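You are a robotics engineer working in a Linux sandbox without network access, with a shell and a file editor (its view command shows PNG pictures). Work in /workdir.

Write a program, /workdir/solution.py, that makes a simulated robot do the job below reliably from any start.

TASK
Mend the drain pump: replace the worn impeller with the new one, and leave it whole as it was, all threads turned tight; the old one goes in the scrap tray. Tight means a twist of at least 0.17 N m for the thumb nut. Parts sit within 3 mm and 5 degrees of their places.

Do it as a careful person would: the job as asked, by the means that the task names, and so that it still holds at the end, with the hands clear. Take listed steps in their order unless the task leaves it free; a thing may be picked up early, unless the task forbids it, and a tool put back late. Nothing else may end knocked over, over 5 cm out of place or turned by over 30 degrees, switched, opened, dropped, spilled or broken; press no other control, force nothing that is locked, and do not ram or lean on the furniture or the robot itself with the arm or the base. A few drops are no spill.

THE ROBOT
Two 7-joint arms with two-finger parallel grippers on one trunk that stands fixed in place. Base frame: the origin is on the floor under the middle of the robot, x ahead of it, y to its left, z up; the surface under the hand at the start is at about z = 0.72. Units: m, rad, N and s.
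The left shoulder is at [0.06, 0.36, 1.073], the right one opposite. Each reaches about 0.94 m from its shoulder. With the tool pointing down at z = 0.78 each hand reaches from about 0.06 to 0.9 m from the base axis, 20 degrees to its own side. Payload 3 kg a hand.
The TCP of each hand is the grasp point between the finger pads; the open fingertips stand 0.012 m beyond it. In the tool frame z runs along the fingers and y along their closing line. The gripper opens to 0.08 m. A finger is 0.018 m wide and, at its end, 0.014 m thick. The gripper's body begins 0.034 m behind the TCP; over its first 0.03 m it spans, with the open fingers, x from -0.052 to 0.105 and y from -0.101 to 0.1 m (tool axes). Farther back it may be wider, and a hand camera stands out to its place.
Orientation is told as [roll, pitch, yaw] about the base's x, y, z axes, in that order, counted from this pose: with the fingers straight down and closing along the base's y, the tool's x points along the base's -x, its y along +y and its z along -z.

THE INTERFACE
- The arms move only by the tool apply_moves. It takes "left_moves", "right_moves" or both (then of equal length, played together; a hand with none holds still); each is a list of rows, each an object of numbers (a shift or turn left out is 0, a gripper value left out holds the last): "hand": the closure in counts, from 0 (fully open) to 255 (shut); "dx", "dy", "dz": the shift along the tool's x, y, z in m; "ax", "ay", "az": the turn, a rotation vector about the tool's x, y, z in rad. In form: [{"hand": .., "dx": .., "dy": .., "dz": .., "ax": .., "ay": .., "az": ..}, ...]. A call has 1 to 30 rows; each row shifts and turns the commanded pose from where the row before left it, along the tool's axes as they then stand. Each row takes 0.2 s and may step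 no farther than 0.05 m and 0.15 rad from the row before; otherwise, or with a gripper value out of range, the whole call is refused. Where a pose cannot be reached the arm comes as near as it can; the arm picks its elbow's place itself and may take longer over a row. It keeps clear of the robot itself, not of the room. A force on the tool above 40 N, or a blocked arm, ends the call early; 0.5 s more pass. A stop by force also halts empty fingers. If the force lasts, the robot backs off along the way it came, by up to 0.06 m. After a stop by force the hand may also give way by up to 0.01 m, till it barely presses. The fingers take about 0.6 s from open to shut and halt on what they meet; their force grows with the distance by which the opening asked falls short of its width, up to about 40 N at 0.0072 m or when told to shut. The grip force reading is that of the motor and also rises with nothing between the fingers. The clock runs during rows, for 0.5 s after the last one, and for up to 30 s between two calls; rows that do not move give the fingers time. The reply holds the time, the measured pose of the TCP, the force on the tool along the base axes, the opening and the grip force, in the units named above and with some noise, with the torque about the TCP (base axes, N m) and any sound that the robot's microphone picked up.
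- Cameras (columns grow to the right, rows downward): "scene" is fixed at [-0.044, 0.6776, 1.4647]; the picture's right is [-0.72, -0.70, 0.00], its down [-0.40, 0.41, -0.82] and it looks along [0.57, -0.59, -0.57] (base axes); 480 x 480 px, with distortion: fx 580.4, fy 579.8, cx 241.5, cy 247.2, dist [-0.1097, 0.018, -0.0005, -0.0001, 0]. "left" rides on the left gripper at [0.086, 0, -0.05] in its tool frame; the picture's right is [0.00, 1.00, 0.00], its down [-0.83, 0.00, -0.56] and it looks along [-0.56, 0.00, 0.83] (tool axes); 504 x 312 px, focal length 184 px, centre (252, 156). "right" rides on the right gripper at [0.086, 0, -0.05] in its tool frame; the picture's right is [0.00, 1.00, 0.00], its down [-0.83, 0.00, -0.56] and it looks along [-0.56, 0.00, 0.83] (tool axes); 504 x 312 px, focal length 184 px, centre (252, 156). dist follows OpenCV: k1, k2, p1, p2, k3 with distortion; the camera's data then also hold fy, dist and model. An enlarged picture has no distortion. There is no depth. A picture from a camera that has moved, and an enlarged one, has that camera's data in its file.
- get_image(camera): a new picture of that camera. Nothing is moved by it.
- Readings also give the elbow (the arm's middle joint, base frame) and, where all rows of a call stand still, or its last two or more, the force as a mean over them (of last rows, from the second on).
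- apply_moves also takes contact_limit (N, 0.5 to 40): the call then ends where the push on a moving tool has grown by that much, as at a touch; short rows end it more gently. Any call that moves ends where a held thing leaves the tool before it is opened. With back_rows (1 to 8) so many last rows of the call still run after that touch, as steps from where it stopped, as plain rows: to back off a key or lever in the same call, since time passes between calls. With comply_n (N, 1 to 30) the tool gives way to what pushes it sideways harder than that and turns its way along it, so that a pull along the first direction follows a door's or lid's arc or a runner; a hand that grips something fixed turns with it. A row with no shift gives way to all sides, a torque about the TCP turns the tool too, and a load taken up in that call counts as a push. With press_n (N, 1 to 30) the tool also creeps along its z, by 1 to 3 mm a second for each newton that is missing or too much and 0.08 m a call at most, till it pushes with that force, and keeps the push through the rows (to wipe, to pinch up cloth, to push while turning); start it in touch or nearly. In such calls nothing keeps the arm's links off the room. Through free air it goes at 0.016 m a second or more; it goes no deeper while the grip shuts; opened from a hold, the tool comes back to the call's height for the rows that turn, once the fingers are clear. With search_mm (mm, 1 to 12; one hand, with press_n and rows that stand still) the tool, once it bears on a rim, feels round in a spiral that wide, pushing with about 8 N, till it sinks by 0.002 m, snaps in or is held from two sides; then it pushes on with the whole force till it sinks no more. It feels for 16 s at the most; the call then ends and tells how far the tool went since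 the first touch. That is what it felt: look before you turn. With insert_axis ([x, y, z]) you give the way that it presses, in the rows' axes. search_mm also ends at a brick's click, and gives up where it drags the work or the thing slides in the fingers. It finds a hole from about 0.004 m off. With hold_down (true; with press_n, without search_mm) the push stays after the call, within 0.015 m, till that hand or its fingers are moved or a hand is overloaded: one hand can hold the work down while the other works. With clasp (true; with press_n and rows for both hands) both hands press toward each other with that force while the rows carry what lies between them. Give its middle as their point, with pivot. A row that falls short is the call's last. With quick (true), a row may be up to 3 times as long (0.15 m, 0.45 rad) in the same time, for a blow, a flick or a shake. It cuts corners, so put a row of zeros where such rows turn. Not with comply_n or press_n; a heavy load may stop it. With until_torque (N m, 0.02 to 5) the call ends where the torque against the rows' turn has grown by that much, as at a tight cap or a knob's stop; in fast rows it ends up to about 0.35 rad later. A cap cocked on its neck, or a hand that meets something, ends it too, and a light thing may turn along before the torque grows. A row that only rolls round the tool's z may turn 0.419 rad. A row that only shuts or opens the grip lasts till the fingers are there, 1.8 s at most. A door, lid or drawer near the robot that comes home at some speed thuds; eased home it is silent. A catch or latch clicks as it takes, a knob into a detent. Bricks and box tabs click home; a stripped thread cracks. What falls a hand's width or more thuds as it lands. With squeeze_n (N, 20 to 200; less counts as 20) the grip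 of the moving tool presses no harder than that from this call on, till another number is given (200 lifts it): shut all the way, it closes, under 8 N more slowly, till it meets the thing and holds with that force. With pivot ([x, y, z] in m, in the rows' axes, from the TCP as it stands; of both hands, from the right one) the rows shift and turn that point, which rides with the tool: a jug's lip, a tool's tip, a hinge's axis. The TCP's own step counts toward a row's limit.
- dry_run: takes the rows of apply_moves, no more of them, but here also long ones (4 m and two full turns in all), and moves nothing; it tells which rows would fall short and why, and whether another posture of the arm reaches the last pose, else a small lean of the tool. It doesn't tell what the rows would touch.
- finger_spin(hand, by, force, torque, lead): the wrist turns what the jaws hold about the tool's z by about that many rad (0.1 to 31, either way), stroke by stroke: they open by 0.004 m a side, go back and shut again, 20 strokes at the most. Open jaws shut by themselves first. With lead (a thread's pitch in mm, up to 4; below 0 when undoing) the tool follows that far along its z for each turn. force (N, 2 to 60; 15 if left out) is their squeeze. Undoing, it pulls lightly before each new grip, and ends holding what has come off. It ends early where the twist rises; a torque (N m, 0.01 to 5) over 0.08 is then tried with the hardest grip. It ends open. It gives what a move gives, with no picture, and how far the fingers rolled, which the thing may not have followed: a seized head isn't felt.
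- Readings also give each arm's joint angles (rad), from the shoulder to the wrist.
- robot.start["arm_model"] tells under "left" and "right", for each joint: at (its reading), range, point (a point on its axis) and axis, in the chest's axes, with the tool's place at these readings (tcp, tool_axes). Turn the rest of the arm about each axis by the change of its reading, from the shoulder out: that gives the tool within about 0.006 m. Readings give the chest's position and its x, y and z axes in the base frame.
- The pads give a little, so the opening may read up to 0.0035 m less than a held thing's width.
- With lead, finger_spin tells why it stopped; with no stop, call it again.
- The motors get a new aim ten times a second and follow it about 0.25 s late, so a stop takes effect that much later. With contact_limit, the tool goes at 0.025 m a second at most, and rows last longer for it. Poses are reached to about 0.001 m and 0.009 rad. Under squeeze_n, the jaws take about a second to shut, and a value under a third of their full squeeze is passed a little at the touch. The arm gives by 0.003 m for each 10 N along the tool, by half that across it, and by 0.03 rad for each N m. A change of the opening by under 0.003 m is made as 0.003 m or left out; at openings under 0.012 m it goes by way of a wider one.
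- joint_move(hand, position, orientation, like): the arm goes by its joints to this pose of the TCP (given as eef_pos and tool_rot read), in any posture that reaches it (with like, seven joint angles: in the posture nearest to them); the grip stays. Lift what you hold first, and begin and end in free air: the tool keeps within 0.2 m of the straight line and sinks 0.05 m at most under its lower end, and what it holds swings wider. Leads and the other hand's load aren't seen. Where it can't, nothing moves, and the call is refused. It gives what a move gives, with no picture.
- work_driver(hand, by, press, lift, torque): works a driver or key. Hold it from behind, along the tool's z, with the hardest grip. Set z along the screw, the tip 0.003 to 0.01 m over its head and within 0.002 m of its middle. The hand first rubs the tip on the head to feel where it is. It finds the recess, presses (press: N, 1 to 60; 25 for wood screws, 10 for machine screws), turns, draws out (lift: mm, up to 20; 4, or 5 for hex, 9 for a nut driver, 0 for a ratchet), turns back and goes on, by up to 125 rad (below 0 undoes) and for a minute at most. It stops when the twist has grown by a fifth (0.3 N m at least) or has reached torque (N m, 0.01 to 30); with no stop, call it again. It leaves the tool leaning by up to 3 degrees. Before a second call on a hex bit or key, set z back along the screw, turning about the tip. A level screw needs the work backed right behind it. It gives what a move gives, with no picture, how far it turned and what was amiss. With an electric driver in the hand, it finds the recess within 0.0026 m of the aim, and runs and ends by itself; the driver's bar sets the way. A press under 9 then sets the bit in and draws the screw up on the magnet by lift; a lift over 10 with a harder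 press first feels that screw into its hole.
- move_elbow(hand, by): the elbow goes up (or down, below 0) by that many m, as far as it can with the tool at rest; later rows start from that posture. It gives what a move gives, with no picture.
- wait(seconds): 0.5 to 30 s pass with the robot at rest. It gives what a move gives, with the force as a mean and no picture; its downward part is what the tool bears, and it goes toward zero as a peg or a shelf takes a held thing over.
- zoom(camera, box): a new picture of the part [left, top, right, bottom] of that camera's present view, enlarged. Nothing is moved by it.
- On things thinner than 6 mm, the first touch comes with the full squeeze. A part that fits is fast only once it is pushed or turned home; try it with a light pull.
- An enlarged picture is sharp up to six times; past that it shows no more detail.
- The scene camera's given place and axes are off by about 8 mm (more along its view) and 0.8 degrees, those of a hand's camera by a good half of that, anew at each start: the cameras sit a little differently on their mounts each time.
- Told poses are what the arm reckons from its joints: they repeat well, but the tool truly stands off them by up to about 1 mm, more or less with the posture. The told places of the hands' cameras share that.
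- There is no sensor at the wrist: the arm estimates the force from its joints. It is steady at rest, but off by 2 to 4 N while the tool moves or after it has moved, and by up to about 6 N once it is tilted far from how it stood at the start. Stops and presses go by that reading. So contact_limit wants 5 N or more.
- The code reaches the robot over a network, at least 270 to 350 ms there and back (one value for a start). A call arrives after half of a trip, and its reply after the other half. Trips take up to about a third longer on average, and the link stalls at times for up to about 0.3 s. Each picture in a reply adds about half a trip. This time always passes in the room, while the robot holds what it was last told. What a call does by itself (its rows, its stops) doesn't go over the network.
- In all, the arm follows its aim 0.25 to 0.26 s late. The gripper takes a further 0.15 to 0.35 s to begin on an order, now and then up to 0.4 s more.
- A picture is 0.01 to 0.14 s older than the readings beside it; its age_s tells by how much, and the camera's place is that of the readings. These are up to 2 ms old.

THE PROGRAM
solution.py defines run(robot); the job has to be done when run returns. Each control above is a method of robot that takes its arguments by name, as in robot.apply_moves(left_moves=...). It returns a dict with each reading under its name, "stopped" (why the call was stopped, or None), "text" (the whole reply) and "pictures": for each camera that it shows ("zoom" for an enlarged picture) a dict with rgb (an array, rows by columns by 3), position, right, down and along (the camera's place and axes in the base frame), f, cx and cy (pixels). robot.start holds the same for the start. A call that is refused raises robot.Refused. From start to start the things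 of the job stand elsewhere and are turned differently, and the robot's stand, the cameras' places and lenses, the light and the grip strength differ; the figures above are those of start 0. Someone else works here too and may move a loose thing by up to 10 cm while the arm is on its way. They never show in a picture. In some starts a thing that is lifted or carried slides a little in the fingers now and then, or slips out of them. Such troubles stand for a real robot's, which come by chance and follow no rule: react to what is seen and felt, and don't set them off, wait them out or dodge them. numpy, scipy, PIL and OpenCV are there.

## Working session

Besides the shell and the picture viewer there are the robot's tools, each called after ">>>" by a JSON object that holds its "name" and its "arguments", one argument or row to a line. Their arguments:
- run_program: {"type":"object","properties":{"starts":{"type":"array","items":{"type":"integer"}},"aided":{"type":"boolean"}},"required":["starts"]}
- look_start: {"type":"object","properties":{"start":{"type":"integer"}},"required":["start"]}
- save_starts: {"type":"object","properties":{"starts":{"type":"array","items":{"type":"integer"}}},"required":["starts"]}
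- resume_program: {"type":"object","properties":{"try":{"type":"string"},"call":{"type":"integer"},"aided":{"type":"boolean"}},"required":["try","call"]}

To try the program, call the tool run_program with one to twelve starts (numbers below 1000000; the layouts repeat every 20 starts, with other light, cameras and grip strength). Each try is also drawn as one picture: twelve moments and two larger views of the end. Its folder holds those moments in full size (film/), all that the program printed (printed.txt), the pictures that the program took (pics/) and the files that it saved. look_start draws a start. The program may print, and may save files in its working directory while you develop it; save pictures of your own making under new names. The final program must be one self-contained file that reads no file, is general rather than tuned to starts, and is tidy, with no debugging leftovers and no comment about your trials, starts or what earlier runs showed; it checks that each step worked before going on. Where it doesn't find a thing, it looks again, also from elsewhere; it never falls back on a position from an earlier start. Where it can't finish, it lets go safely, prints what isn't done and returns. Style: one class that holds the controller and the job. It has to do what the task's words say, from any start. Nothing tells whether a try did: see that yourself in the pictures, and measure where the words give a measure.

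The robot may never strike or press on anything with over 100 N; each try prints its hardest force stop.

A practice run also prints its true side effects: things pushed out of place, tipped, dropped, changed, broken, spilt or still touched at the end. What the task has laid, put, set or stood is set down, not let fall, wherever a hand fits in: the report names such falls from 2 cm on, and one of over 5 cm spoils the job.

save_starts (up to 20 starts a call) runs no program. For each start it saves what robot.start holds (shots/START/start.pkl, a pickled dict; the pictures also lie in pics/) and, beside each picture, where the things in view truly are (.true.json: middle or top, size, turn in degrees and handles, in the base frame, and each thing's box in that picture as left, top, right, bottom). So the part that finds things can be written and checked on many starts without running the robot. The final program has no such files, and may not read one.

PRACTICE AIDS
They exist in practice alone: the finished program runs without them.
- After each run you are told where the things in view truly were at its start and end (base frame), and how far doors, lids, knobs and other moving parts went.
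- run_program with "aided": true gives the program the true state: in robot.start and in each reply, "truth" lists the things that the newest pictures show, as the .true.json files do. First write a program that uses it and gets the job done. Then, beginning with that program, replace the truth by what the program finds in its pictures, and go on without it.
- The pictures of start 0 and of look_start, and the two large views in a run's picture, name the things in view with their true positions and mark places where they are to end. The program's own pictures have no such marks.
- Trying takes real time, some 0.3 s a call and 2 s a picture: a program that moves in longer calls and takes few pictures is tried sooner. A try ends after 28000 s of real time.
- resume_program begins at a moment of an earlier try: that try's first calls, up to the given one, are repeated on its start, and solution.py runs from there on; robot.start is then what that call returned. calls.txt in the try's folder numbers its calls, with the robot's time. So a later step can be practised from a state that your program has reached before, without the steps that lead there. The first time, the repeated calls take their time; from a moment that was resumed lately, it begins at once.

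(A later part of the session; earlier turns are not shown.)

```bash
cd /workdir; sed -n 520,930p dev/sol.py
```

```text
                    found.append(0.0)
                    continue
                eye, axes = self.camera(view)
                local = (points - eye) @ axes
                scale = view['f'] / local[:, 2]
                span = max(window * scale.mean() / 1000, 1.5)
                miss, strength = self.find_edges(view, pixels, normals, span)
                on_edge = np.abs(miss) < np.maximum(0.0004 * scale, 0.8)
                found.append(np.mean(np.clip(strength / 0.3, 0, 1) ** 2 * on_edge))
                across = np.c_[normals, -(normals * local[:, :2]).sum(1) / local[:, 2]] @ axes.T
                jacobian = np.c_[across, np.cross(points - origin, across),
                                 -across @ axes, -np.cross(points - eye, across) @ axes]
                weight = np.clip(strength / 0.6, 0, 1) ** 2 / (1 + (miss / (0.45 * span)) ** 2) ** 2
                weight *= 20 / len(points) / 0.0002 ** 2
                matrix += jacobian.T @ (jacobian * weight[:, None])
                pull += jacobian.T @ (weight * miss / scale)
            step = np.linalg.solve(matrix, pull)
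            total += step
            origin, attitude = origin + step[:3], turn(step[3:6]) @ attitude
            self.mount[hand] = self.mount[hand] + step[6:]
        return origin, attitude, float(min(found))

    def edge_score(self, view, points, normals):
        """How well the picture's edges run along the points, for each set of points in the leading axes."""
        if 'tensor' not in view:
            eye = self.camera(view)[0]
            millimetre = view['f'] / np.linalg.norm(points.reshape(-1, 3).mean(0) - eye) / 1000
            blur = max(0.3 * millimetre, 0.5)
            gy, gx = np.gradient(cv2.GaussianBlur(view['smooth'], (0, 0), blur), axis=(0, 1))
            tensor = cv2.GaussianBlur(np.dstack([(gx * gx).sum(2), (gx * gy).sum(2), (gy * gy).sum(2)]), (0, 0), blur)
            view['tensor'] = tensor / (tensor[..., :1] + tensor[..., 2:] + (0.5 / max(millimetre, 1.5)) ** 2)
        pixels, seen = self.project(view, points)
        xx, xy, yy = np.moveaxis(sample(view['tensor'].astype(np.float32), pixels), -1, 0)
        nx, ny = normals.T
        return (seen * ((nx * nx - ny * ny) * (xx - yy) + 4 * nx * ny * xy)).mean(-1)

    def sweep(self, shape, view, origin, attitude, shifts):
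        """The origin, shifted by whichever of the shifts suits the picture best."""
        points, _, normals = self.outline(shape, view, origin, attitude)
        if len(points) < 12:
            return origin
        some = slice(None, None, len(points) // 200 + 1)
        return origin + shifts[self.edge_score(view, points[some] + shifts[:, None], normals[some]).argmax()]

    @staticmethod
    def level_shifts(span):
        steps = np.arange(-span, span + 1e-6, 0.001)
        return np.array([(x, y, 0.0) for x in steps for y in steps])

    def sweep_yaw(self, shape, view, origin, yaw):
        yaws, scores = yaw + np.linspace(-0.5, 0.5, 60, endpoint=False) * shape['period'], []
        for candidate in yaws:
            points, _, normals = self.outline(shape, view, origin, turn(candidate * UP))
            scores.append(self.edge_score(view, points, normals) if len(points) else -1)
        return yaws[np.argmax(scores)]

    # The table and what stands on it

    def find_pump(self, view):
        """Where three yellow nuts stand in the pump's triangle: the match, the axis and the yaw."""
        yellow = cv2.GaussianBlur(self.from_above(view, NUT['seat'] + 0.016)['yellow'], (0, 0), 0.006 / CELL)
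        best = (0.0, None, None)
        for yaw in np.radians(np.arange(-60, 60, 5)):
            match = np.min([read_map(yellow, GRID + 0.06 * np.array([np.cos(a), np.sin(a)]))
                            for a in yaw + STUD_ANGLES], axis=0)
            if match.max() > best[0]:
                best = (match.max(), np.r_[GRID.reshape(-1, 2)[match.argmax()], TABLE], yaw)
        return best

    def sightings(self, thing, views):
        """Places where a patch of the thing's colour and size has bare table around it, the likeliest first.

        Of a thing with straight sides, the yaw is noted too.
        """
        maps = [self.from_above(view, thing['waist']) for view in views]
        bare = np.max([m['green'] for m in maps], axis=0)
        patch = np.max([m[thing['colour']] for m in maps], axis=0) * (1 - bare)
        cells = np.stack(np.meshgrid(*[np.arange(-25, 26) * CELL] * 2, indexing='ij'), axis=-1)
        yaws, scores = np.arange(18 if 'straight' in thing else 1) * np.pi / 18, []
        for yaw in yaws:
            beyond = np.maximum(np.abs(cells @ turn(yaw * UP)[:2, :2]) - thing.get('straight', 0.0), 0)
            edge = np.linalg.norm(beyond, axis=-1) - thing.get('core', thing['radius'])
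            inside, around = edge < -0.002, (edge > 0.002) & (edge < 0.012)
            filled = cv2.filter2D(patch, -1, inside / inside.sum())
            scores.append(filled ** 2 * cv2.filter2D(bare, -1, around / around.sum()))
        score = np.max(scores, axis=0)
        score[(apart(GRID, self.pump['left'][0]) < 0.06) | (self.ground > 0.04)] = 0
        for other in self.things:
            if other is not thing and other['where'] == 'table':
                score[apart(GRID, other['at']) < 0.021] = 0
        if thing['at'] is not None:
            score *= np.clip(1.2 - 1.5 * apart(GRID, thing['at']), 0.6, 1)
        if 'straight' in thing and score.max() > 0.25:
            thing['yaw'] = yaws[np.argmax([each.flat[score.argmax()] for each in scores])]
        places = []
        while len(places) < 3 and score.max() > 0.25:
            places.append(np.r_[GRID.reshape(-1, 2)[score.argmax()], TABLE])
            score[apart(GRID, places[-1]) < 0.03 + thing['radius'] / 2] = 0
        return places

    def map_table(self, views):
        """Bare table is free; anything large is taken to rise backward from its near edge, like the leaflet.

        The hands stay short of the table's left end, where a wall stands.
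        """
        self.free = np.max([self.from_above(view, 0.0)['green'] for view in views], axis=0) > 0.5
        self.leftmost = max(GRID[0, self.free.sum(0) > 20, 1].max(initial=0) - 0.1, 0.45)
        large = cv2.morphologyEx((~self.free).astype(np.uint8), cv2.MORPH_OPEN, np.ones((37, 37), np.uint8)) > 0
        edge = np.maximum.accumulate(np.where(large, -np.inf, GRID[..., 0]), axis=0)
        slope = np.where(np.isfinite(edge), 0.015 + 1.4 * (GRID[..., 0] - edge), 0.0)
        self.ground = np.where(large, np.minimum(slope, 0.27), 0).astype(np.float32)

    def heights(self, without=None):
        heights = self.ground.copy()
        solids = [(*self.pump['left'], HOUSING)]
        solids += [(t['at'], t['yaw'], t['drums'] + t.get('arms', [])) for t in self.things
                   if t is not without and t['where'] in ('pump', 'table')]
        for origin, yaw, drums in solids:
            for x, y, radius, _, top in drums:
                covered = apart(GRID, origin + turn(yaw * UP) @ [x, y, 0] / 1000) < radius / 1000 + 0.001
                heights[covered] = np.maximum(heights[covered], origin[2] - TABLE + top / 1000)
        return heights

    @staticmethod
    def clearance(heights, places, yaws, z, opening):
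        """The gripper's sideways distance from anything that reaches up to it, for each place and yaw."""
        cos, sin, gaps = np.cos(yaws), np.sin(yaws), []
        for rise, radius, centres in gripper(opening):
            room = distance_to(heights > max(z + rise - TABLE - 0.001, 0.001))
            gaps += [read_map(room, places[..., :2] + np.stack([-x * cos - y * sin, -x * sin + y * cos], -1)) - radius
                     for x, y in centres]
        return np.min(gaps, axis=0)

    @staticmethod
    def has_room(heights, place, yaw, pitch, opening, margin):
        """Whether the gripper, which may lean, stays clear of the things that stand under it."""
        disc = np.array([(r * np.cos(a), r * np.sin(a), 0) for r in (0.5, 1) for a in np.arange(48) * np.pi / 24])
        points = np.vstack([(x, y, margin / 2 - rise) + (radius + margin) * disc
                            for rise, radius, centres in gripper(opening) + WRIST for x, y in centres])
        points = place + points @ tool_axes([0, pitch, yaw]).T
        return np.all(read_map(heights, points) < np.maximum(points[:, 2] - TABLE, 0.006))

    def grip_yaw(self, part, place, liked, choices=None, opening=None):
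        """The yaw nearest to the liked one among those that leave the gripper the most room at the part."""
        easy = self.easy_yaw(place)
        yaws = nearest(liked + np.arange(36) * np.pi / 18 if choices is None else choices, easy)
        yaws = yaws[np.abs(yaws - easy) < WRIST_RANGE - 0.2]
        room = self.clearance(self.heights(part), np.tile(place, (len(yaws), 1)), yaws, place[2] + part['grip'],
                              opening or part['opening'])
        return yaws[np.argmax(np.minimum(room, 0.02) - 0.002 * np.abs(yaws - liked))]

    def room_to_grip(self, part, place, yaw):
        z = place[2] + part['grip']
        return self.clearance(self.heights(part), place[None], np.array([yaw]), z, part['opening'])[0]

    def parking_place(self, part, hands):
        """A bare spot near the pump that these hands reach, and the yaw at which to set the part down there."""
        heights, axis, places = self.heights(part), self.pump['left'][0], SPOTS
        room = read_map(distance_to(~self.free | (heights > 0.001)), places) - max(part['radius'], 0.025)
        cost = 0.7 * apart(places, axis) + 0.3 * self.routes()[0] + 12 * np.maximum(0.035 - room, 0)
        cost += 2.5 * np.maximum(0.18 - apart(places, axis), 0)
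        for thing, gap in ((self.new, 0.11), (self.tray, 0.12)):
            if thing is not part and thing['where'] == 'table':
                cost += 4 * np.maximum(gap + part['radius'] - apart(places, thing['at']), 0)
        awkward = (np.max([self.spare_reach(hand, GRID) for hand in SHOULDER], axis=0) < 0) | (self.ground > 0.08)
        cost += 4 * np.maximum(0.12 - read_map(distance_to(awkward), places), 0)
        cost += 3 * np.maximum(0.1 - self.spare_reach(self.hand, places), 0)
        usable = (room > 0.01) & np.all([self.spare_reach(hand, places) > 0.03 for hand in hands], axis=0)
        if not usable.any():
            raise RuntimeError(f"there is no room to set the {part['name']} down")
        places, cost, options = places[usable], cost[usable], []
        for yaw in np.radians([0, -45, 45, -90, 90]):
            room = self.clearance(heights, places, np.full(len(places), yaw), TABLE + part['grip'], part['opening'])
            total = cost + 12 * np.maximum(0.025 - room, 0) + 0.04 * abs(yaw)
            total[np.abs(yaw - self.easy_yaw(places)) > WRIST_RANGE - 0.5] = np.inf
            options.append((total.min(), yaw, np.r_[places[total.argmin()], TABLE]))
        _, yaw, place = min(options, key=lambda option: option[0])
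        return place, yaw

    def calibrate(self):
        """Circle over the pump to find its axis together with the camera's seat; gives the wide views taken."""
        axis, yaw = self.pump.get(self.hand, self.pump['left'])
        easy, wide = self.easy_yaw(axis), []
        outward = np.r_[axis[:2] - SHOULDER[self.hand], 0] / apart(axis, SHOULDER[self.hand])
        sideways = np.cross(UP, outward)
        views, shape = [], dict(PUMP, bottom=0.075, top=0.7)
        stations = (0.97, 0, 0.04), (0.97, 2.1, 0), (0.89, 1.05, 0), (0.89, -1.05, 0), (0.97, -2.1, -0.03)
        for z, swing, aside in stations:
            self.move(np.r_[axis[:2], z] + aside * sideways, easy + swing * SIDE[self.hand], opening=0.08)
            views.append(self.close_up(shape, axis, 0.014))
            if z > 0.9:
                wide.append(self.wide_view())
        attitude = turn(yaw * UP)
        seen = [self.sweep(PUMP, view, axis, attitude, self.level_shifts(0.026))[:2] for view in views]
        layout = np.vstack([np.c_[np.eye(2), -view['tool'][:2, :2]] for view in views])
        guess = np.linalg.lstsq(layout, np.concatenate(seen), rcond=None)[0]
        self.mount[self.hand][:3] += CAMERA_AXES.T @ [*guess[2:], 0]
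        axis, attitude, found = self.fit(PUMP, views, np.r_[guess[:2], TABLE], attitude, (0.01, 0.0002, 1e-4, 0.05),
                                         (5, 5, 4, 4, 3, 3, 2, 2, 1.5, 1.2, 1, 0.8, 0.6, 0.6, 0.6), calibrate=True)
        self.pump[self.hand] = (axis, heading(attitude))
        return wide if found > 0.42 else None

    def survey(self):
        views, best = [], (0.0, None, None)
        for x, left_y, right_y in ((0.48, 0.28, -0.2), (0.6, 0.16, -0.3), (0.42, 0.45, 0.0)):
            for hand, y in (('right', right_y), ('left', left_y))[::1 if right_y < 0 else -1]:
                self.hand = hand
                self.move([x, y, 1.08], 0.0, pitch=0.42, opening=0.08)
            for hand in ('right', 'left'):
                self.hand = hand
                views.append(self.wide_view())
                best = max(best, self.find_pump(views[-1]), key=lambda result: result[0])
            if best[0] > 0.35:
                break
        else:
            raise RuntimeError('the pump is not to be seen')
        self.pump['left'] = best[1:]
        self.map_table(views)
        self.hand = 'right'
        for hand in ('left', 'right'):
            self.use(hand)
            self.move([*self.pump['left'][0][:2], 1.04], self.easy_yaw(self.pump['left'][0]))
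            wide = self.calibrate() or self.calibrate()
            if not wide:
                raise RuntimeError('the pump cannot be measured')
            views += wide
        self.map_table(views)
        for part in self.nuts + self.stack + [self.worn]:
            part['hand'] = self.nut_hand(part) if 'stud' in part else 'left'
            part.update(where='pump', at=self.seat_of(part), yaw=self.pump[part['hand']][1])
        for thing in (self.tray, self.new):
            places = self.sightings(thing, views) or next(self.search(thing), None)
            if places is None:
                raise RuntimeError(f"the {thing['name']} is not to be seen")
            thing.update(where='table', at=np.reshape(places, (-1, 3))[0])

    def search(self, thing):
        """Look for the thing from one place after another, and yield each place where it may be."""
        centre = self.pump['left'][0] if thing['at'] is None else thing['at']
        for *shift, yaw in ((0.05, 0, 0), (0, 0.12, -1), (0, -0.12, 1), (0.15, 0, 0), (0, 0.25, 0), (0, -0.25, 0)):
            place = np.minimum(centre[:2] + shift, [np.inf, self.leftmost - 0.04])
            if not self.held and self.spare_reach(self.hand, place) < 0:
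                self.use(max(SHOULDER, key=lambda hand: self.spare_reach(hand, place)))
            offset = place - SHOULDER[self.hand]
            place = SHOULDER[self.hand] + offset * np.clip(1, *np.array([0.36, 0.72]) / np.linalg.norm(offset))
            views = []
            for swing in (0.7, -0.7):
                self.travel(place, np.clip(yaw + swing, *self.easy_yaw(place) + np.array([-2.4, 2.4])), 1.0)
                views.append(self.wide_view())
            yield from self.sightings(thing, views)

    # Handling the parts

    def seat_of(self, part):
        axis, yaw = self.pump[part['hand']]
        out = [*STUDS[part['stud']], 0] if 'stud' in part else np.zeros(3)
        return axis + turn(yaw * UP) @ out / 1000 + part['seat'] * UP

    def nut_yaw(self, nut, hand):
        """The yaw at which the camera points away from the cover's spout."""
        axis, yaw = self.pump[hand]
        return nearest(yaw + STUD_ANGLES[nut['stud']] + np.pi, self.easy_yaw(axis, hand))

    def nut_hand(self, nut):
        def comfort(hand):
            place = self.seat_of(dict(nut, hand=hand))
            wrist = WRIST_RANGE - 0.62 - abs(self.nut_yaw(nut, hand) - self.easy_yaw(place, hand))
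            return min(wrist / 4, 3 * self.spare_reach(hand, place), 0.02) + 0.001 * SIDE[hand]
        return max(SHOULDER, key=comfort)

    def measure(self, part, yaw):
        """Look at the part from high and from low; ends just over it and gives the yaw to grip at, or None."""
        at, views = part['at'].copy(), []
        fixed = part['where'] == 'pump'
        enough = 0.38 if fixed else 0.5
        self.approach(at, yaw, max(at[2] + part['grip'] + 0.14, CARRY), part['opening'])
        views.append(self.close_up(part, at, 0.012 if fixed else 0.017))
        round_shape = dict(part, lines=(), rings=[ring for ring in part['rings'] if ring[:2] == (0, 0)])
        if not fixed:
            at = self.sweep(round_shape, views[0], at, np.eye(3), self.level_shifts(0.014))
        elif 'home' in part:
            rises = np.arange(0, part['entry'] + 0.002, 0.0005)[:, None] * UP
            at = self.sweep(round_shape, views[0], at, np.eye(3), rises)
        z = at[2]
        doubt = (0.0007 if fixed else 0.003, 0.0005, 1e-4, 0.03 if 'period' in part else 1e-4)
        if 'period' in part:
            at = self.fit(round_shape, views, at, np.eye(3), doubt)[0]
            part['yaw'] = self.sweep_yaw(part, views[0], at, part['yaw'])
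        at, attitude, found = self.fit(part, views, at, turn(part['yaw'] * UP), doubt)
        if found < enough:
            return None
        vaned = part is self.worn or part is self.new
        flats = heading(attitude) + np.pi / 12 + np.arange(12) * np.pi / 6 if vaned else None
        if not fixed:
            yaw = self.grip_yaw(part, at, yaw, flats)
            if self.room_to_grip(part, at, yaw) < -0.006:
                return None
        elif vaned:
            yaw = nearest(flats[0], yaw, np.pi / 6)
        if abs(yaw - self.angles()[2]) > 0.05:
            self.move([*at[:2], self.tcp()[2]], yaw)
        self.move(at + max(part['height'] + 0.025, part['grip'] + 0.02) * UP, yaw, exact=True)
        views.append(self.close_up(part, at, 0.004))
        at, attitude, found = self.fit(part, views, np.r_[at[:2], z], attitude, doubt)
        if found < enough:
            return None
        part.update(at=at, yaw=heading(attitude))
        return yaw

    def grasp(self, part, yaw, z):
        """Come down on the measured part, shut the fingers and note how it sits in them."""
        if apart(self.tcp(), part['at']) > 0.0004 or abs(self.angles()[2] - yaw) > 0.02:
            self.move([*part['at'][:2], self.tcp()[2]], yaw, exact=True)
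        if self.feel_down(z, 10, 0.003):
            raise LookupError(f"the hand met something on its way down to the {part['name']}")
        self.send([{'hand': 255}] + STILL, squeeze_n=part['squeeze'])
        if abs(self.width() - part['width']) > 0.002:
            self.open(part['opening'])
            raise LookupError(f"the {part['name']} is not between the fingers")
        self.held = part
        self.note_hold(part, 0.0003)

    def note_hold(self, part, height_doubt):
        tcp, tool = self.tcp(), tool_axes(self.angles())
        at = part['at'] - tool[:, 1] * (tool[:, 1] @ (part['at'] - tcp))
        view = self.close_up(part, at, 0.006)
        doubt = (0.0003, height_doubt, 1e-4, 0.05 if 'period' in part else 1e-4)
        at, attitude, _ = self.fit(part, [view], at, turn(part['yaw'] * UP), doubt)
        part.update(at=at, yaw=heading(attitude), offset=tool.T @ (at - tcp), attitude=tool.T @ attitude)
        part['first_look'] = self.look_at_hold(part, view)

    def look_at_hold(self, part, view):
        """The held part's offset and attitude in the tool's axes as this view alone shows them."""
        at, attitude = view['tcp'] + view['tool'] @ part['offset'], view['tool'] @ part['attitude']
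        doubt = (0.001, 0.001, 0.02, 0.03 if 'period' in part else 1e-4)
        at, attitude, found = self.fit(part, [view], at, attitude, doubt)
        return view['tool'].T @ (at - view['tcp']), view['tool'].T @ attitude, found

    def hold_is_unchanged(self, part):
        view = self.close_up(part, self.tcp() + tool_axes(self.angles()) @ part['offset'], 0.006)
        offset, attitude, found = self.look_at_hold(part, view)
        first_offset, first_attitude, first_found = part['first_look']
        slide, ray = offset - first_offset, offset - CAMERA_AT
        slide -= 0.6 * ray * (slide @ ray) / (ray @ ray)
        return (np.linalg.norm(slide) < 0.0007 and found > 0.6 * first_found
                and np.linalg.norm(attitude[:, 2] - first_attitude[:, 2]) < 0.03)

    def tcp_for(self, part, foot, yaw):
        return foot - tool_axes([0, 0, yaw]) @ part['offset']

    def take_out(self, part):
        self.use(part['hand'])
        liked = self.nut_yaw(part, self.hand) if 'stud' in part else 0.0
        for swing in (0.0, np.pi / 6, -np.pi / 6):
            yaw = self.measure(part, liked + swing)
            if yaw is not None:
                break
        else:
            if 'home' in part:
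                part['where'] = 'lost'
            raise LookupError(f"the {part['name']} is not to be seen in the pump")
        yaw -= swing
        if 'stud' in part:
            return self.unscrew(part, yaw)
        self.grasp(part, yaw, part['at'][2] + part['grip'])
        part.setdefault('home', (np.r_[part['at'][:2], TABLE + part['seat']], part['yaw']))
        part['where'] = 'hand'
        if not self.pull_up(part['entry'] + 0.012):
            self.open(part['opening'])
            part['where'] = 'pump'
            raise LookupError(f"the {part['name']} did not come out")

    def floor_at(self, place):
        offset = np.r_[place[:2] - self.tray['at'][:2], 0] @ turn(self.tray['yaw'] * UP)
        return np.r_[place[:2], TABLE + TRAY['floor'] * all(np.abs(offset[:2]) < np.add(TRAY['straight'], 0.005))]

    def pick_up(self, part):
        def places():
            yield part['at']
            yield from self.search(part)

        upright = part['where'] != 'lost' or 'leans' not in part
        part['where'] = 'lost'
        for place in places():
            ease = {hand: min(self.spare_reach(hand, place), 0.02) + 0.01 * (hand == part['hand']) for hand in SHOULDER}
            self.use(max(ease, key=ease.get))
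            if self.spare_reach(self.hand, place) < -0.03 or place[1] > self.leftmost:
                continue
            known = part['at']
            part['at'] = self.floor_at(place)
            yaw = self.measure(part, self.grip_yaw(part, part['at'], part['last_yaw'])) if upright else None
            if yaw is None and 'leans' in part and self.stand_up(part):
                yaw = self.measure(part, self.grip_yaw(part, part['at'], part['last_yaw']))
            if yaw is not None:
                self.grasp(part, yaw, self.floor_at(part['at'])[2] + part['grip'])
                part['where'] = 'hand'
                return
            part['at'] = known
        raise RuntimeError(f"the {part['name']} is not to be found")

    def set_down(self, part, place, yaw):
        z = place[2] + hang(part, tool_axes([0, 0, yaw]))
        touched = self.feel_down(z + 0.014, 8, 0.005) or self.feel_down(z - 0.008, 6)
        if not touched or self.tcp()[2] > z + 0.012:
            return False
        tool = tool_axes(self.angles())
        part.update(where='table', at=np.r_[(self.tcp() + tool @ part['offset'])[:2], place[2]],
                    yaw=heading(tool @ part['attitude']), last_yaw=yaw)
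        self.open(part['opening'])
        self.rise(CARRY)
        return True
```

```bash
cd /workdir; sed -n 930,1325p dev/sol.py
```

```text
        return True

    def park(self, part, hands=()):
        for _ in range(4):
            place, yaw = self.parking_place(part, {self.hand, *hands})
            self.travel(place, yaw)
            if self.set_down(part, place, yaw):
                return True
            self.free &= apart(GRID, place) > 0.03
        raise RuntimeError(f"the {part['name']} cannot be set down")

    def find_tray(self):
        """Look for the tray again; tells how far it is from where it was thought to be."""
        tray = self.tray
        place = next(iter(self.sightings(tray, [self.wide_view()])), None)
        if place is None:
            place = next(self.search(tray), None)
        if place is None:
            raise RuntimeError('the scrap tray is not to be seen')
        moved, tray['at'] = apart(place, tray['at']), place
        return moved

    def fell_into_tray(self, part):
        if part['where'] != 'lost' or apart(part['at'], self.tray['at']) > TRAY['radius'] + part['radius']:
            return False
        pose = self.how_it_lies(part, self.floor_at(self.tray['at']), 0.04)
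        return pose is not None and self.floor_at(pose[0])[2] > TABLE

    def scrap(self, part):
        tray = self.tray
        for _ in range(3):
            if self.spare_reach(self.hand, tray['at']) < 0:
                part['hand'] = OTHER[self.hand]
                return False
            yaw = self.grip_yaw(part, tray['at'] + 0.03 * UP, 0.0)
            self.travel(tray['at'], yaw, 0.88)
            if self.find_tray() < 0.02 and self.set_down(part, tray['at'] + tray['floor'] * UP, yaw):
                part['where'] = 'tray'
                if self.find_tray() > 0.025:
                    raise LookupError('the scrap tray has moved')
                return True
        return False

    def lower_into_seat(self, part, foot, yaw, entry):
        """Bring the part down to its seat, trying a little to each side where it bears on a rim."""
        self.approach(foot, yaw)
        above = self.tcp_for(part, foot + (entry + 0.004) * UP, yaw)
        if part is self.stack[0]:
            self.move(above + 0.03 * UP, yaw, exact=True)
            if self.feel_down(above[2], 8, 0.002):
                return False
        self.move(above, yaw, exact=True)
        if not self.hold_is_unchanged(part):
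            return False
        seated = above[2] - entry - 0.004
        for radius, direction in [(0, 0)] + [(r, a) for r in (0.0008, 0.0017) for a in np.radians([0, 180, 90, 270])]:
            if radius:
                self.move(above + turn((yaw + direction) * UP) @ [radius, 0, 0], yaw, exact=True)
            self.feel_down(seated - 0.008, min(part['push'], 12), 0.0008)
            if part['push'] > 12 and self.tcp()[2] < seated + 0.006:
                self.feel_down(seated - 0.003 - part['push'] / 2200, part['push'], 0.0008)
            if self.tcp()[2] < seated + part.get('engaged', max(0.003, entry - 0.005)):
                return True
            self.pull_up(above[2] - self.tcp()[2])
            if not self.hold_is_unchanged(part):
                break
        return False

    def stands_proud(self, part, foot):
        """How far above this foot the released part is seen to stand, or None if it is not seen there."""
        view = self.close_up(dict(part, height=self.tcp()[2] - foot[2] - 0.02), foot, 0.006)
        attitude = turn(part['yaw'] * UP)
        at = self.sweep(part, view, foot, attitude, np.arange(-0.002, part['entry'], 0.0005)[:, None] * UP)
        at, _, found = self.fit(part, [view], at, attitude, (0.0002, 0.003, 1e-4, 0.05 if 'period' in part else 1e-4))
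        return at[2] - foot[2] if found > 0.38 else None

    def refit(self, part):
        if self.hand != part['hand']:
            return False
        if 'stud' in part:
            return self.screw_on(part)
        foot, home_yaw = part['home']
        yaw = nearest(self.angles()[2] + home_yaw - heading(tool_axes(self.angles()) @ part['attitude']), 0.0,
                      part.get('period', np.pi))
        if not self.lower_into_seat(part, foot, yaw, part['entry']):
            return False
        part.update(where='pump', at=foot, yaw=home_yaw)
        proud = max(self.tcp()[2] - self.tcp_for(part, foot, yaw)[2], 0)
        self.open(part['opening'])
        for force in (25, 31, 36, None):
            self.move(foot + (proud + part['height'] + 0.022) * UP, yaw, opening=part['opening'])
            proud = self.stands_proud(part, foot)
            if proud is not None and proud < 0.0014:
                return True
            if proud is None or force is None or 'tamp' not in part:
                break
            opening, height = part['tamp']
            self.move(self.tcp(), yaw, opening=opening, exact=True)
            self.feel_down(foot[2] + height + 0.011 - force / 2200, force, 0.0007)
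        raise LookupError(f"the {part['name']} did not go home")

    # Parts that have fallen over

    def how_it_lies(self, part, place, span=0.024):
        """Try every way in which the part can rest; gives the foot and attitude that suit the pictures, or None."""
        shape = dict(part, lines=(), rings=part['rings'] + part.get('underside', []))
        shifts, views, poses = self.level_shifts(span)[::2], [], []
        for swing in (-1, 1):
            self.travel(place, self.easy_yaw(place) + swing, 0.88, 0.08)
            views.append(self.close_up(part, place, span + 0.004))
        for tilt in np.radians(part['leans']):
            guesses = []
            for way in np.arange(48 if 0 < tilt < 3 else 1) * np.pi / 24:
                attitude = turn(way * UP) @ turn([0, tilt, 0])
                foot = np.r_[place[:2] - attitude[:2, 2] * part['height'] / 2, place[2] + depth(part, tilt)]
                outlines = [(view, *self.outline(shape, view, foot, attitude)) for view in views]
                score = sum((self.edge_score(view, points[::3] + shifts[:, None], normals[::3])
                             for view, points, _, normals in outlines if len(points) >= 12), np.zeros(len(shifts)))
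                guesses.append((score.max(), foot + shifts[score.argmax()], attitude))
            _, foot, attitude = max(guesses, key=lambda guess: guess[0])
            foot, attitude, found = self.fit(shape, views, foot, attitude, (0.003, 0.0007, 0.03, 0.3))
            poses.append(((found - 0.5) * len(self.outline(shape, views[1], foot, attitude)[0]), foot, attitude))
        evidence, *pose = max(poses, key=lambda pose: pose[0])
        return pose if evidence > 0 else None

    def turning_place(self, part):
        """A spot with room for the hand to lean to and fro, and the yaw at which it does so."""
        heights, spare = self.heights(part), self.spare_reach(self.hand, SPOTS)
        room = read_map(distance_to(~self.free | (heights > 0.001)), SPOTS)
        merit = np.minimum(room, 0.12) + 0.1 * np.minimum(spare, 0.13) - 0.02 * apart(SPOTS, part['at'])
        usable = (room > 0.04) & (spare > 0.02) & (np.abs(apart(SPOTS, SHOULDER[self.hand]) - 0.52) < 0.09)
        for margin, spot, side in product((0.02, 0.008), SPOTS[usable][np.argsort(-merit[usable])], (1, -1)):
            place, yaw = np.r_[spot, TABLE], self.easy_yaw(spot) + SIDE[self.hand] * (np.pi / 4 - side * np.pi / 3)
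            if spot[1] + 0.2 * np.sin(yaw) < self.leftmost and all(
                    self.has_room(heights, place + LOWEST * UP, *angles, 0.06, margin)
                    for angles in ((yaw, LEAN[0]), (yaw, LEAN[1]), (yaw + np.pi, 0.0))):
                return place, yaw
        raise RuntimeError(f"there is no room to stand the {part['name']} up")

    def lower_leaning(self, goal, yaw, pitch):
        self.move(goal + 0.1 * UP, yaw, pitch)
        self.now = self.robot.move_elbow(hand=self.hand, by=0.3)
        self.move(goal + 0.08 * UP, yaw, pitch, exact=True)
        self.move(goal, yaw, pitch, slow=True)

    def take_leaning(self, part, foot, attitude, goal, yaw, pitch, opening):
        self.travel(goal, yaw, 0.88, opening)
        self.lower_leaning(goal, yaw, pitch)
        self.send([{'hand': 255}] + STILL, squeeze_n=min(part['squeeze'], 30))
        if self.width() > part['width'] - 0.004:
            tool = tool_axes(self.angles())
            part.update(offset=tool.T @ (foot - self.tcp()), attitude=tool.T @ attitude)
            self.held = part
        else:
            self.open(opening)
        self.move(goal + 0.08 * UP, yaw, pitch)
        if not self.held:
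            raise LookupError(f"the fallen {part['name']} is not between the fingers")

    def leave_leaning(self, part, place, yaw, pitch):
        self.travel(place, yaw)
        tool = tool_axes([0, pitch, yaw])
        self.lower_leaning(place + max(hang(part, tool) + 0.001, LOWEST) * UP, yaw, pitch)
        part['at'] = self.floor_at(self.tcp() + tool @ (part['offset'] + part['attitude'][:, 2] * part['height'] / 2))
        self.open(self.width() + 0.014)
        self.move(place + 0.11 * UP, yaw, pitch, opening=0.08)

    def ways_in(self, part, goal, opening, hand):
        """Places, yaws and leans at which this hand has room to take the part, the roomiest and plainest first."""
        heights = self.heights(part)
        yaws = self.easy_yaw(goal, hand) + np.array(sorted(np.linspace(-2.4, 2.4, 49), key=abs))
        pitches = (0.0, LEAN[0], 0.25, 0.45, 0.55, 0.65, LEAN[1])
        for (margin, back), pitch, yaw in product(((0.007, 0), (0.002, 0), (0.002, 0.004)), pitches, yaws):
            place = goal + turn(yaw * UP) @ [back * np.sign(pitch), 0, back / 2]
            if self.has_room(heights, place, yaw, pitch, opening, margin):
                yield place, yaw, pitch

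    def draw_out(self, part, foot, attitude, goal, opening):
        """Bring a part that lies close to other things into the open, or change to the hand that can."""
        easy = self.easy_yaw(goal)
        for grip, yaw, pitch in self.ways_in(part, goal, opening, self.hand):
            rows = self.rows([grip + 0.14 * UP] * 2 + [grip], [(0, 0, easy), (0, 0, yaw), (0, pitch, yaw)])
            if 'every row is in reach' in self.robot.dry_run(**{self.hand + '_moves': rows})['text']:
                place, facing = self.turning_place(part)
                self.take_leaning(part, foot, attitude, grip, yaw, pitch, opening)
                return self.leave_leaning(part, place, facing, pitch)
        other = OTHER[self.hand]
        if self.spare_reach(other, goal) < 0 or not any(self.ways_in(part, goal, opening, other)):
            raise RuntimeError(f"the fingers cannot get at the {part['name']}")
        self.use(other)

    def tip_up(self, part, foot, attitude):
        """Take the part across its axis and set it down more nearly upright.

        That needs its top toward the camera; a part that can only be taken the other way is set down turned round.
        """
        tilt, pinch = lean(attitude), foot + part['pinch'] * attitude[:, 2]
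        place, facing = self.turning_place(part)
        goal, opening = np.r_[pinch[:2], max(pinch[2], part['at'][2] + LOWEST)], 2 * part['radius'] + 0.01
        yaws = np.arctan2(-attitude[1, 2], -attitude[0, 2]) + np.array([0, np.pi]) if tilt < 2.9 else None
        yaw = self.grip_yaw(part, goal - part['grip'] * UP, facing if yaws is None else yaws[0], yaws, opening)
        pitch = LEAN[0] if tilt > 1.2 and apart(goal, place) < 0.03 and abs(yaw - facing) < 0.5 else 0.0
        if not self.has_room(self.heights(part), goal, yaw, pitch, opening, 0.004):
            return self.draw_out(part, foot, attitude, goal, opening)
        self.take_leaning(part, foot, attitude, goal, yaw, pitch, opening)
        pitch = min(np.linspace(0, LEAN[1], 22), key=lambda pitch: lean(tool_axes([0, pitch, 0]) @ part['attitude']))
        if not pitch:
            easy = self.easy_yaw(place)
            facing = np.clip(nearest(facing + np.pi, easy), easy - 2.4, easy + 2.4)
        self.leave_leaning(part, place, facing, pitch)

    def stand_up(self, part):
        """See that the part stands on its foot with room around it; tells whether it was found at all."""
        for attempt in range(8):
            pose = self.how_it_lies(part, part['at'])
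            if pose is None and not attempt:
                return False
            if pose is None:
                break
            at = self.floor_at(pose[0] + pose[1][:, 2] * part['height'] / 2)
            part.update(where='lost', at=at)
            if lean(pose[1]) > 0.2:
                self.tip_up(part, *pose)
            elif self.room_to_grip(part, at, self.grip_yaw(part, at, 0.0)) < 0.002:
                self.draw_out(part, *pose, at + max(part['grip'] + 0.001, LOWEST) * UP, part['width'] + 0.01)
            else:
                return True
        raise LookupError(f"the {part['name']} is not back on its foot")

    # The thumb nuts

    def strokes(self, count, way, squeeze, press=0.0):
        """Turn the nut stroke by stroke, clockwise for a positive way; ends gripping it."""
        back = [{'hand': closure(0.033)}] + [{'az': -way * STROKE, 'dz': -press / 3}] * 3
        forth = [{'hand': 255}] + [{'az': way * STROKE, 'dz': press / 3}] * 3
        if self.send([{'dz': press}] + (back + forth) * count + [{'dz': -press}] + STILL, squeeze_n=squeeze):
            raise LookupError('the hand was stopped while turning a nut')

    def centre_on(self, nut, way):
        foot, yaw = nut['home']
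        self.open(0.033)
        self.move(foot + nut['turning'] * UP, yaw - 1.5 * way * STROKE, exact=True)

    def comes_off(self):
        """Pull lightly on the gripped nut; tells whether it followed freely, and otherwise lets go of it."""
        z = self.tcp()[2]
        self.send([{'hand': 255}] + [{'dz': -0.001}] * 3 + STILL, squeeze_n=NUT['squeeze'])
        if self.tcp()[2] > z + 0.0017 and self.now[self.hand + '_contact_force'][2] > -7:
            return True
        self.send([{'hand': closure(0.033)}, {'dz': 0.003}])
        return False

    def unscrew(self, nut, yaw):
        self.grasp(nut, yaw, nut['at'][2] + nut['turning'])
        nut.setdefault('home', (np.r_[nut['at'][:2], TABLE + nut['seat']], yaw))
        self.centre_on(nut, -1)
        for done in range(0, 75, 3):
            self.strokes(3, -1, 200 if done % 39 == 0 else nut['squeeze'])
            nut['strokes'] = nut.get('strokes', 0) + 3
            if self.comes_off():
                break
        else:
            raise RuntimeError(f"{nut['name']} does not come off")
        self.held = nut
        nut.update(where='hand', at=np.r_[nut['at'][:2], self.tcp()[2] - 0.0175])
        self.note_hold(nut, 0.002)
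        self.pull_up(0.014)

    def screw_on(self, nut):
        foot, yaw = nut['home']
        if not self.lower_into_seat(nut, foot + 0.006 * UP, yaw - 1.5 * STROKE, 0.007):
            return False
        self.held = None
        nut.update(where='pump', at=foot)
        for press in (0.001, 0.002, 0.003):
            self.strokes(3, 1, 20, press)
            self.strokes(3, 1, 20, press)
            if not self.comes_off():
                break
            self.feel_down(self.tcp()[2] - 0.003, 8)
        else:
            self.held = nut
            nut['where'] = 'hand'
            self.pull_up(0.014)
            return False
        self.centre_on(nut, 1)
        for _ in range(3, min(nut['strokes'], 45), 3):
            self.strokes(3, 1, 20)
        self.open(nut['opening'])
        return True

    def tighten(self, nut):
        """Turn on with a firm grip until the wrist has felt the twist twice, then see that the nut is right down."""
        foot, yaw = nut['home']
        self.use(nut['hand'])
        if np.linalg.norm(self.tcp() - foot - nut['turning'] * UP) > 0.003:
            self.approach(foot, yaw, opening=nut['opening'])
            self.move(foot + 0.04 * UP, yaw, exact=True)
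            self.feel_down(foot[2] + nut['turning'], 10, 0.003)
        felt = 0
        for _ in range(5):
            self.centre_on(nut, 1)
            self.strokes(3, 1, 36)
            self.centre_on(nut, -1)
            self.now = self.robot.finger_spin(hand=self.hand, by=0.8, torque=TIGHT, force=36, lead=1.0)
            felt += any(word in (self.now['stopped'] or '') for word in ('twist', 'too hard'))
            if felt == 2:
                break
        self.move(foot + 0.04 * UP, yaw, opening=nut['opening'])
        proud = self.stands_proud(nut, foot)
        if proud is None or proud > 0.0012:
            raise LookupError(f"{nut['name']} is not down on the cover")
        if not felt:
            print(f"The twist of {nut['name']} could not be felt.")

    # The job

    def persist(self, action, *arguments):
        """Do a step; after a mishap, clear the hand and begin the step again."""
        mishaps = ['']
        while len(mishaps) < 12 and mishaps.count(mishaps[-1]) < 4:
            try:
                return action(*arguments)
            except LookupError as mishap:
                mishaps.append(str(mishap))
                print(f'Trying again: {mishap}.')
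                if not self.held:
                    self.open(min(max(self.width() + 0.012, 0.033), 0.08))
                    self.rise(CARRY)
        raise RuntimeError('a step failed again and again')

    def bring(self, part, deliver):
        """Take the part from wherever it is and deliver it; if that fails, set it down for a fresh grip."""
        if part['where'] == 'pump':
            self.take_out(part)
        elif part is not self.held:
            self.pick_up(part)
        if part['where'] != 'hand' or not deliver(part):
            self.park(part, [part['hand']])
            raise LookupError(f"the {part['name']} has to be gripped anew")

    def swap_out_worn(self):
        def comfort(hand):
            at_pump, at_tray = self.spare_reach(hand, self.pump[hand][0]), self.spare_reach(hand, self.tray['at'])
            return min(4 * at_pump, at_tray, 0.12) + 0.001 * SIDE[hand]

        if 'home' not in self.worn:
            self.worn['hand'] = max(SHOULDER, key=comfort)
            self.worn['at'] = self.seat_of(self.worn)
        if not self.fell_into_tray(self.worn):
            self.bring(self.worn, self.scrap)

    def fit_new(self):
        cap = self.stack[-1]
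        foot = np.r_[cap['home'][0][:2], TABLE + self.new['seat']]
        self.new.update(hand=cap['hand'], home=(foot, self.worn['home'][1]))
        self.bring(self.new, self.refit)

    def steps(self):
        steps = [('find the pump, the new impeller and the scrap tray', self.survey)]
        steps += [(f"take off {part['name']}", self.bring, part, self.park) for part in self.nuts + self.stack]
        steps += [('scrap the worn impeller', self.swap_out_worn), ('fit the new impeller', self.fit_new)]
        steps += [(f"refit {part['name']}", self.bring, part, self.refit) for part in self.stack[::-1] + self.nuts]
        steps += [(f"tighten {nut['name']}", self.tighten, nut) for nut in self.nuts[::-1]]
        return steps

    def withdraw(self):
        """Set down whatever is still held and take the hand away."""
        try:
            if self.held:
                self.park(self.held)
            elif self.width() < 0.03:
                self.open(0.04)
            if self.pump:
                self.rest()
        except (LookupError, RuntimeError, self.robot.Refused) as trouble:
            print(f'The hand could not be cleared: {trouble}.')

    def run(self):
        steps = self.steps()
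        try:
            while steps:
                self.persist(*steps[0][1:])
                steps.pop(0)
            print('The pump is mended.')
        except (LookupError, RuntimeError, self.robot.Refused) as trouble:
            print(f'Stopped: {trouble}. Not done: ' + '; '.join(step[0] for step in steps) + '.')
        self.withdraw()


def run(robot):
    PumpRepair(robot).run()
```

```bash
cd /workdir; ls runs | tail -20; ls runs/056* | head -30; cat dev/tail.py; cat dev/x6.py
```

```text
051_start206
051_start207
051_start208
051_start209
052_start208
053_start202
054_start202
055_start202
056_start210
056_start211
056_start212
056_start213
056_start214
056_start215
056_start216
056_start217
056_start218
056_start222
056_start224
056_start228
runs/056_start210:
calls.txt
film
film.png
pics
printed.txt
solution.py

runs/056_start211:
calls.txt
film
film.png
pics
printed.txt
solution.py

runs/056_start212:
calls.txt
film
film.png
pics
printed.txt
solution.py

runs/056_start213:
calls.txt
film
film.png
pics
printed.txt


# ---- development logging
import pickle, sys, time, traceback
LOG = open('log.txt', 'w')
def say(*a):
    print(*a, file=LOG, flush=True)
def r3(v, k=1000, n=1):
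    return np.round(np.array(v, float) * k, n).tolist()
class Dev(PumpRepair):
    def __init__(s, robot):
        PumpRepair.__init__(s, robot); s.saved = []; s.truth = {}; s.depth = 0; s.calls = 0; s.npic = 0
        outer = s
        class Proxy:
            Refused = robot.Refused
            def __getattr__(self, name):
                f = getattr(robot, name)
                def call(**k):
                    r = f(**k); outer.calls += 1
                    t = r.get('truth')
                    if isinstance(t, dict): t = t['things']
                    if t is not None and name in ('zoom', 'get_image'): outer.truth = t
                    extra = [l for l in r['text'].split('\n') if l.startswith(('heard', 'stopped', 'fingers rolled'))]
                    if extra and name not in ('zoom', 'get_image'):
                        h = outer.hand
                        say('      !', '#%d' % outer.calls, name, ' | '.join(extra)[:130], r[h + '_eef_pos'], r[h + '_contact_force'], r[h + '_width'])
                    if name == 'finger_spin' or 'left the tool' in (r.get('stopped') or ''):
                        if name != 'finger_spin': robot.wait(seconds=1.5); outer.calls += 1
                        for cam in (outer.hand,) if name == 'finger_spin' else (outer.hand, 'scene'):
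                            t = robot.get_image(camera=cam).get('truth') or []; outer.calls += 1
                            if isinstance(t, dict): t = t['things']
                            nm = 'nut' if name == 'finger_spin' else outer.held['name'].split()[1 if ' ' in outer.held['name'] else 0] if outer.held else '?'
                            say('        truth', [(x['centre'], x['yaw'], x['tilt']) for x in t if nm in x['name'] and 'centre' in x and (name != 'finger_spin' or apart(x['centre'], r[h + '_eef_pos']) < 0.02)])
                    return r
                return call
        s.robot = Proxy()
    def view(s, picture):
        v = super().view(picture); s.npic += 1; v['n'] = s.npic; v['call'] = s.calls; v['truth'] = s.truth
        s.saved.append({k: (picture['rgb'] if k == 'rgb' else x) for k, x in v.items() if k != 'smooth'})
        return v
    def fit(s, shape, views, origin, attitude, doubt, *a, **k):
        o, A, q = super().fit(shape, views, origin, attitude, doubt, *a, **k)
        who = sys._getframe(1).f_code.co_name
        s.saved[views[-1]['n'] - 1].setdefault('fits', []).append(dict(name=shape.get('name', 'pump'), who=who, views=[v['n'] for v in views], o0=origin, A0=attitude, doubt=doubt, o=o, A=A, q=q))
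        tr = [t for t in views[-1]['truth'] if 'centre' in t and apart(t['centre'], o) < 0.025 and t['name'].split()[-1] in shape.get('name', '')]
        say('      fit', who, 'pic', views[-1]['n'], '#%d' % views[-1]['call'], r3(o), 'd', r3(o - origin, n=2), 'yaw %.1f lean %.1f q %.2f' % (np.degrees(heading(A)), np.degrees(lean(A)), q),
            [(t['centre'], t['yaw'], t['tilt']) for t in tr[:1]] or '')
        return o, A, q
    def steps(s):
        def wrap(name, f):
            def g(*a):
                say('==', name, 't', s.now['time'], '#%d' % s.calls)
                pickle.dump({k: v for k, v in s.__dict__.items() if k not in ('robot', 'saved', 'now', 'truth')}, open('state_%d.pkl' % s.calls, 'wb')) if 0 else None
                return f(*a)
            return g
        return [(n, wrap(n, f), *a) for n, f, *a in super().steps()]
def trace(name):
    f = getattr(PumpRepair, name)
    def g(s, *a, **k):
        try:
            r = f(s, *a, **k)
        except Exception as e:
            say('   ', name, 'raised', repr(e), '#%d' % s.calls); raise
        h = s.hand
        short = lambda x: x['name'] if isinstance(x, dict) and 'name' in x else r3(x, 1, 4) if isinstance(x, (np.ndarray, float)) or isinstance(x, list) and len(x) == 3 and isinstance(x[0], float) else '..' if isinstance(x, (list, dict)) and len(str(x)) > 150 else x
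        say('   ', name, h, [short(x) for x in a], '->', short(r), 'tcp', r3(s.tcp()), 'yaw %.1f' % np.degrees(s.angles()[2]), 'F', s.now[h + '_contact_force'], 'w', s.width(), 'g', s.now[h + '_gripper_force'], ('q ' + str(r3(s.now[h + '_joint angles'], 1, 2))) if name in ('travel', 'move') else '',
            ('off ' + str(r3(s.held['offset'], n=2))) if name in ('note_hold',) else '')
        return r
    setattr(Dev, name, g)
for n in TRACE if 'TRACE' in globals() else ('note_hold', 'feel_down', 'hold_is_unchanged', 'stands_proud', 'parking_place', 'sightings', 'set_down', 'unscrew', 'screw_on', 'pull_up', 'travel', 'comes_off', 'turning_place', 'tip_up', 'stand_up', 'draw_out', 'take_leaning', 'find_tray', 'fell_into_tray'):
    trace(n)
def run(robot):
    d = Dev(robot)
    try:
        d.run()
    except Exception:
        traceback.print_exc(file=sys.stdout); say(traceback.format_exc())
    say('end', d.now['time'], 'pics', d.npic, 'cpu %.0f' % time.process_time())
    for v in d.saved:
        v['rgb'] = cv2.imencode('.jpg', v['rgb'], [1, 97, cv2.IMWRITE_JPEG_SAMPLING_FACTOR, cv2.IMWRITE_JPEG_SAMPLING_FACTOR_444])[1]
    pickle.dump(dict(views=d.saved, mount=d.mount, pump=d.pump, free=d.free, ground=d.ground, greenness=d.greenness, things=d.things), open('data.pkl', 'wb'))

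class Dropper(Dev):
    def __init__(s, robot):
        super().__init__(robot)
        s.rng = np.random.default_rng(int(abs(np.sum(robot.start['pictures']['left']['rgb'][::7, ::7].astype(int)))))
        s.todo = set(PLAN(s.rng))
    def carry(s, place, yaw, z):
        part = s.held; who = sys._getframe(3).f_code.co_name
        key = (part['name'].split()[1] if 'nut' in part['name'] else part['name'], who)
        if key not in s.todo:
            return PumpRepair.carry(s, place, yaw, z)
        if part.get('leans') and s.rng.random() < (0.25 if 'impeller' in part['name'] else 0.6):
            for _ in range(10):
                a = s.rng.uniform(0, 6.28); g = s.pump['left'][0] + (0.087 + part['radius'] + s.rng.uniform(0, 0.008)) * np.array([np.cos(a), np.sin(a), 0]) + (part['grip'] + 0.008) * UP
                if s.spare_reach(s.hand, g) < 0.0 or read_map(distance_to(~s.free & (apart(GRID, s.pump['left'][0]) > 0.1) | (s.heights() > 0.001) & (apart(GRID, s.pump['left'][0]) > 0.08)), g[None])[0] < 0.05: continue
                H, e = s.heights(), s.easy_yaw(g)
                ok = [(y, p) for p in (-0.42, 0.45) for y in e + np.linspace(-1.5, 1.5, 15) if s.has_room(H, g, y, p, part['width'] + 0.012, 0.008)]
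                if not ok or apart(g, SHOULDER[s.hand]) > 0.62: continue
                y, p = ok[0]
                s.todo.discard(key)
                PumpRepair.carry(s, g, y, 0.88); s.lower_leaning(g, y, p)
                s.held = None
                s.send([{'hand': closure(part['width'] + 0.012)}] + STILL * 3)
                s.move(g + 0.11 * UP, y, p); s.move(s.tcp(), y)
                say('  DROP near', key, r3(g), 'pitch %.2f' % p, '#%d' % s.calls)
                s.held = part
                s.send([{'hand': 255}] + STILL)
        way = s.low_way(place, yaw, z); r = apart(way, s.pump['left'][0])
        ok = np.flatnonzero(r > 0.085 + part['radius'])
        if not len(ok): return PumpRepair.carry(s, place, yaw, z)
        s.todo.discard(key)
        p = way[s.rng.choice(ok)]
        if who == 'scrap' and s.rng.random() < 0.5: p = way[-s.rng.integers(1, 5)]
        PumpRepair.carry(s, p[:3], p[5], 0.0)
        tilt = 0.0 if part['name'] in ('cover', 'wear plate') else s.rng.uniform(0.5, 0.85)
        top = s.tcp(); 
        if s.clearance(s.heights(), top[None], np.array([p[5]]), top[2] - 0.03, 0.06)[0] < 0.04: top[2] = max(top[2], 0.81)
        if tilt:
            s.rise(top[2] + 0.01)
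            try: s.move(s.tcp(), p[5], tilt)
            except RuntimeError: pass
        s.held = None
        s.send([{'hand': closure(part['width'] + 0.012)}] + STILL * 3)
        here = s.tcp()
        s.move(here + 0.05 * UP, p[5], tilt); s.move(s.tcp(), p[5])
        t = s.robot.get_image(camera='scene').get('truth') or []
        if isinstance(t, dict): t = t['things']
        say('  DROP', key, r3(here), 'tilt %.2f' % tilt, [(x['centre'], x['tilt']) for x in t if part['name'].split()[1 if ' ' in part['name'] else 0] in x['name'] and 'centre' in x and apart(x['centre'], here) < 0.13], '#%d' % s.calls)
        s.held = part
        s.send([{'hand': 255}] + STILL)
        raise RuntimeError('drop not noticed')
def PLAN(rng):
    plan = [('worn impeller', 'scrap'), ('new impeller', 'lower_into_seat')]
    rest = [(n, w) for n in ('nut', 'strainer', 'shaft cap', 'cover', 'wear plate') for w in ('park', 'lower_into_seat')]
    return plan + [rest[i] for i in rng.choice(len(rest), 2, replace=False, p=np.repeat([2, 3, 3, 1, 1], 2) / 20)]
Dev = Dropper
```

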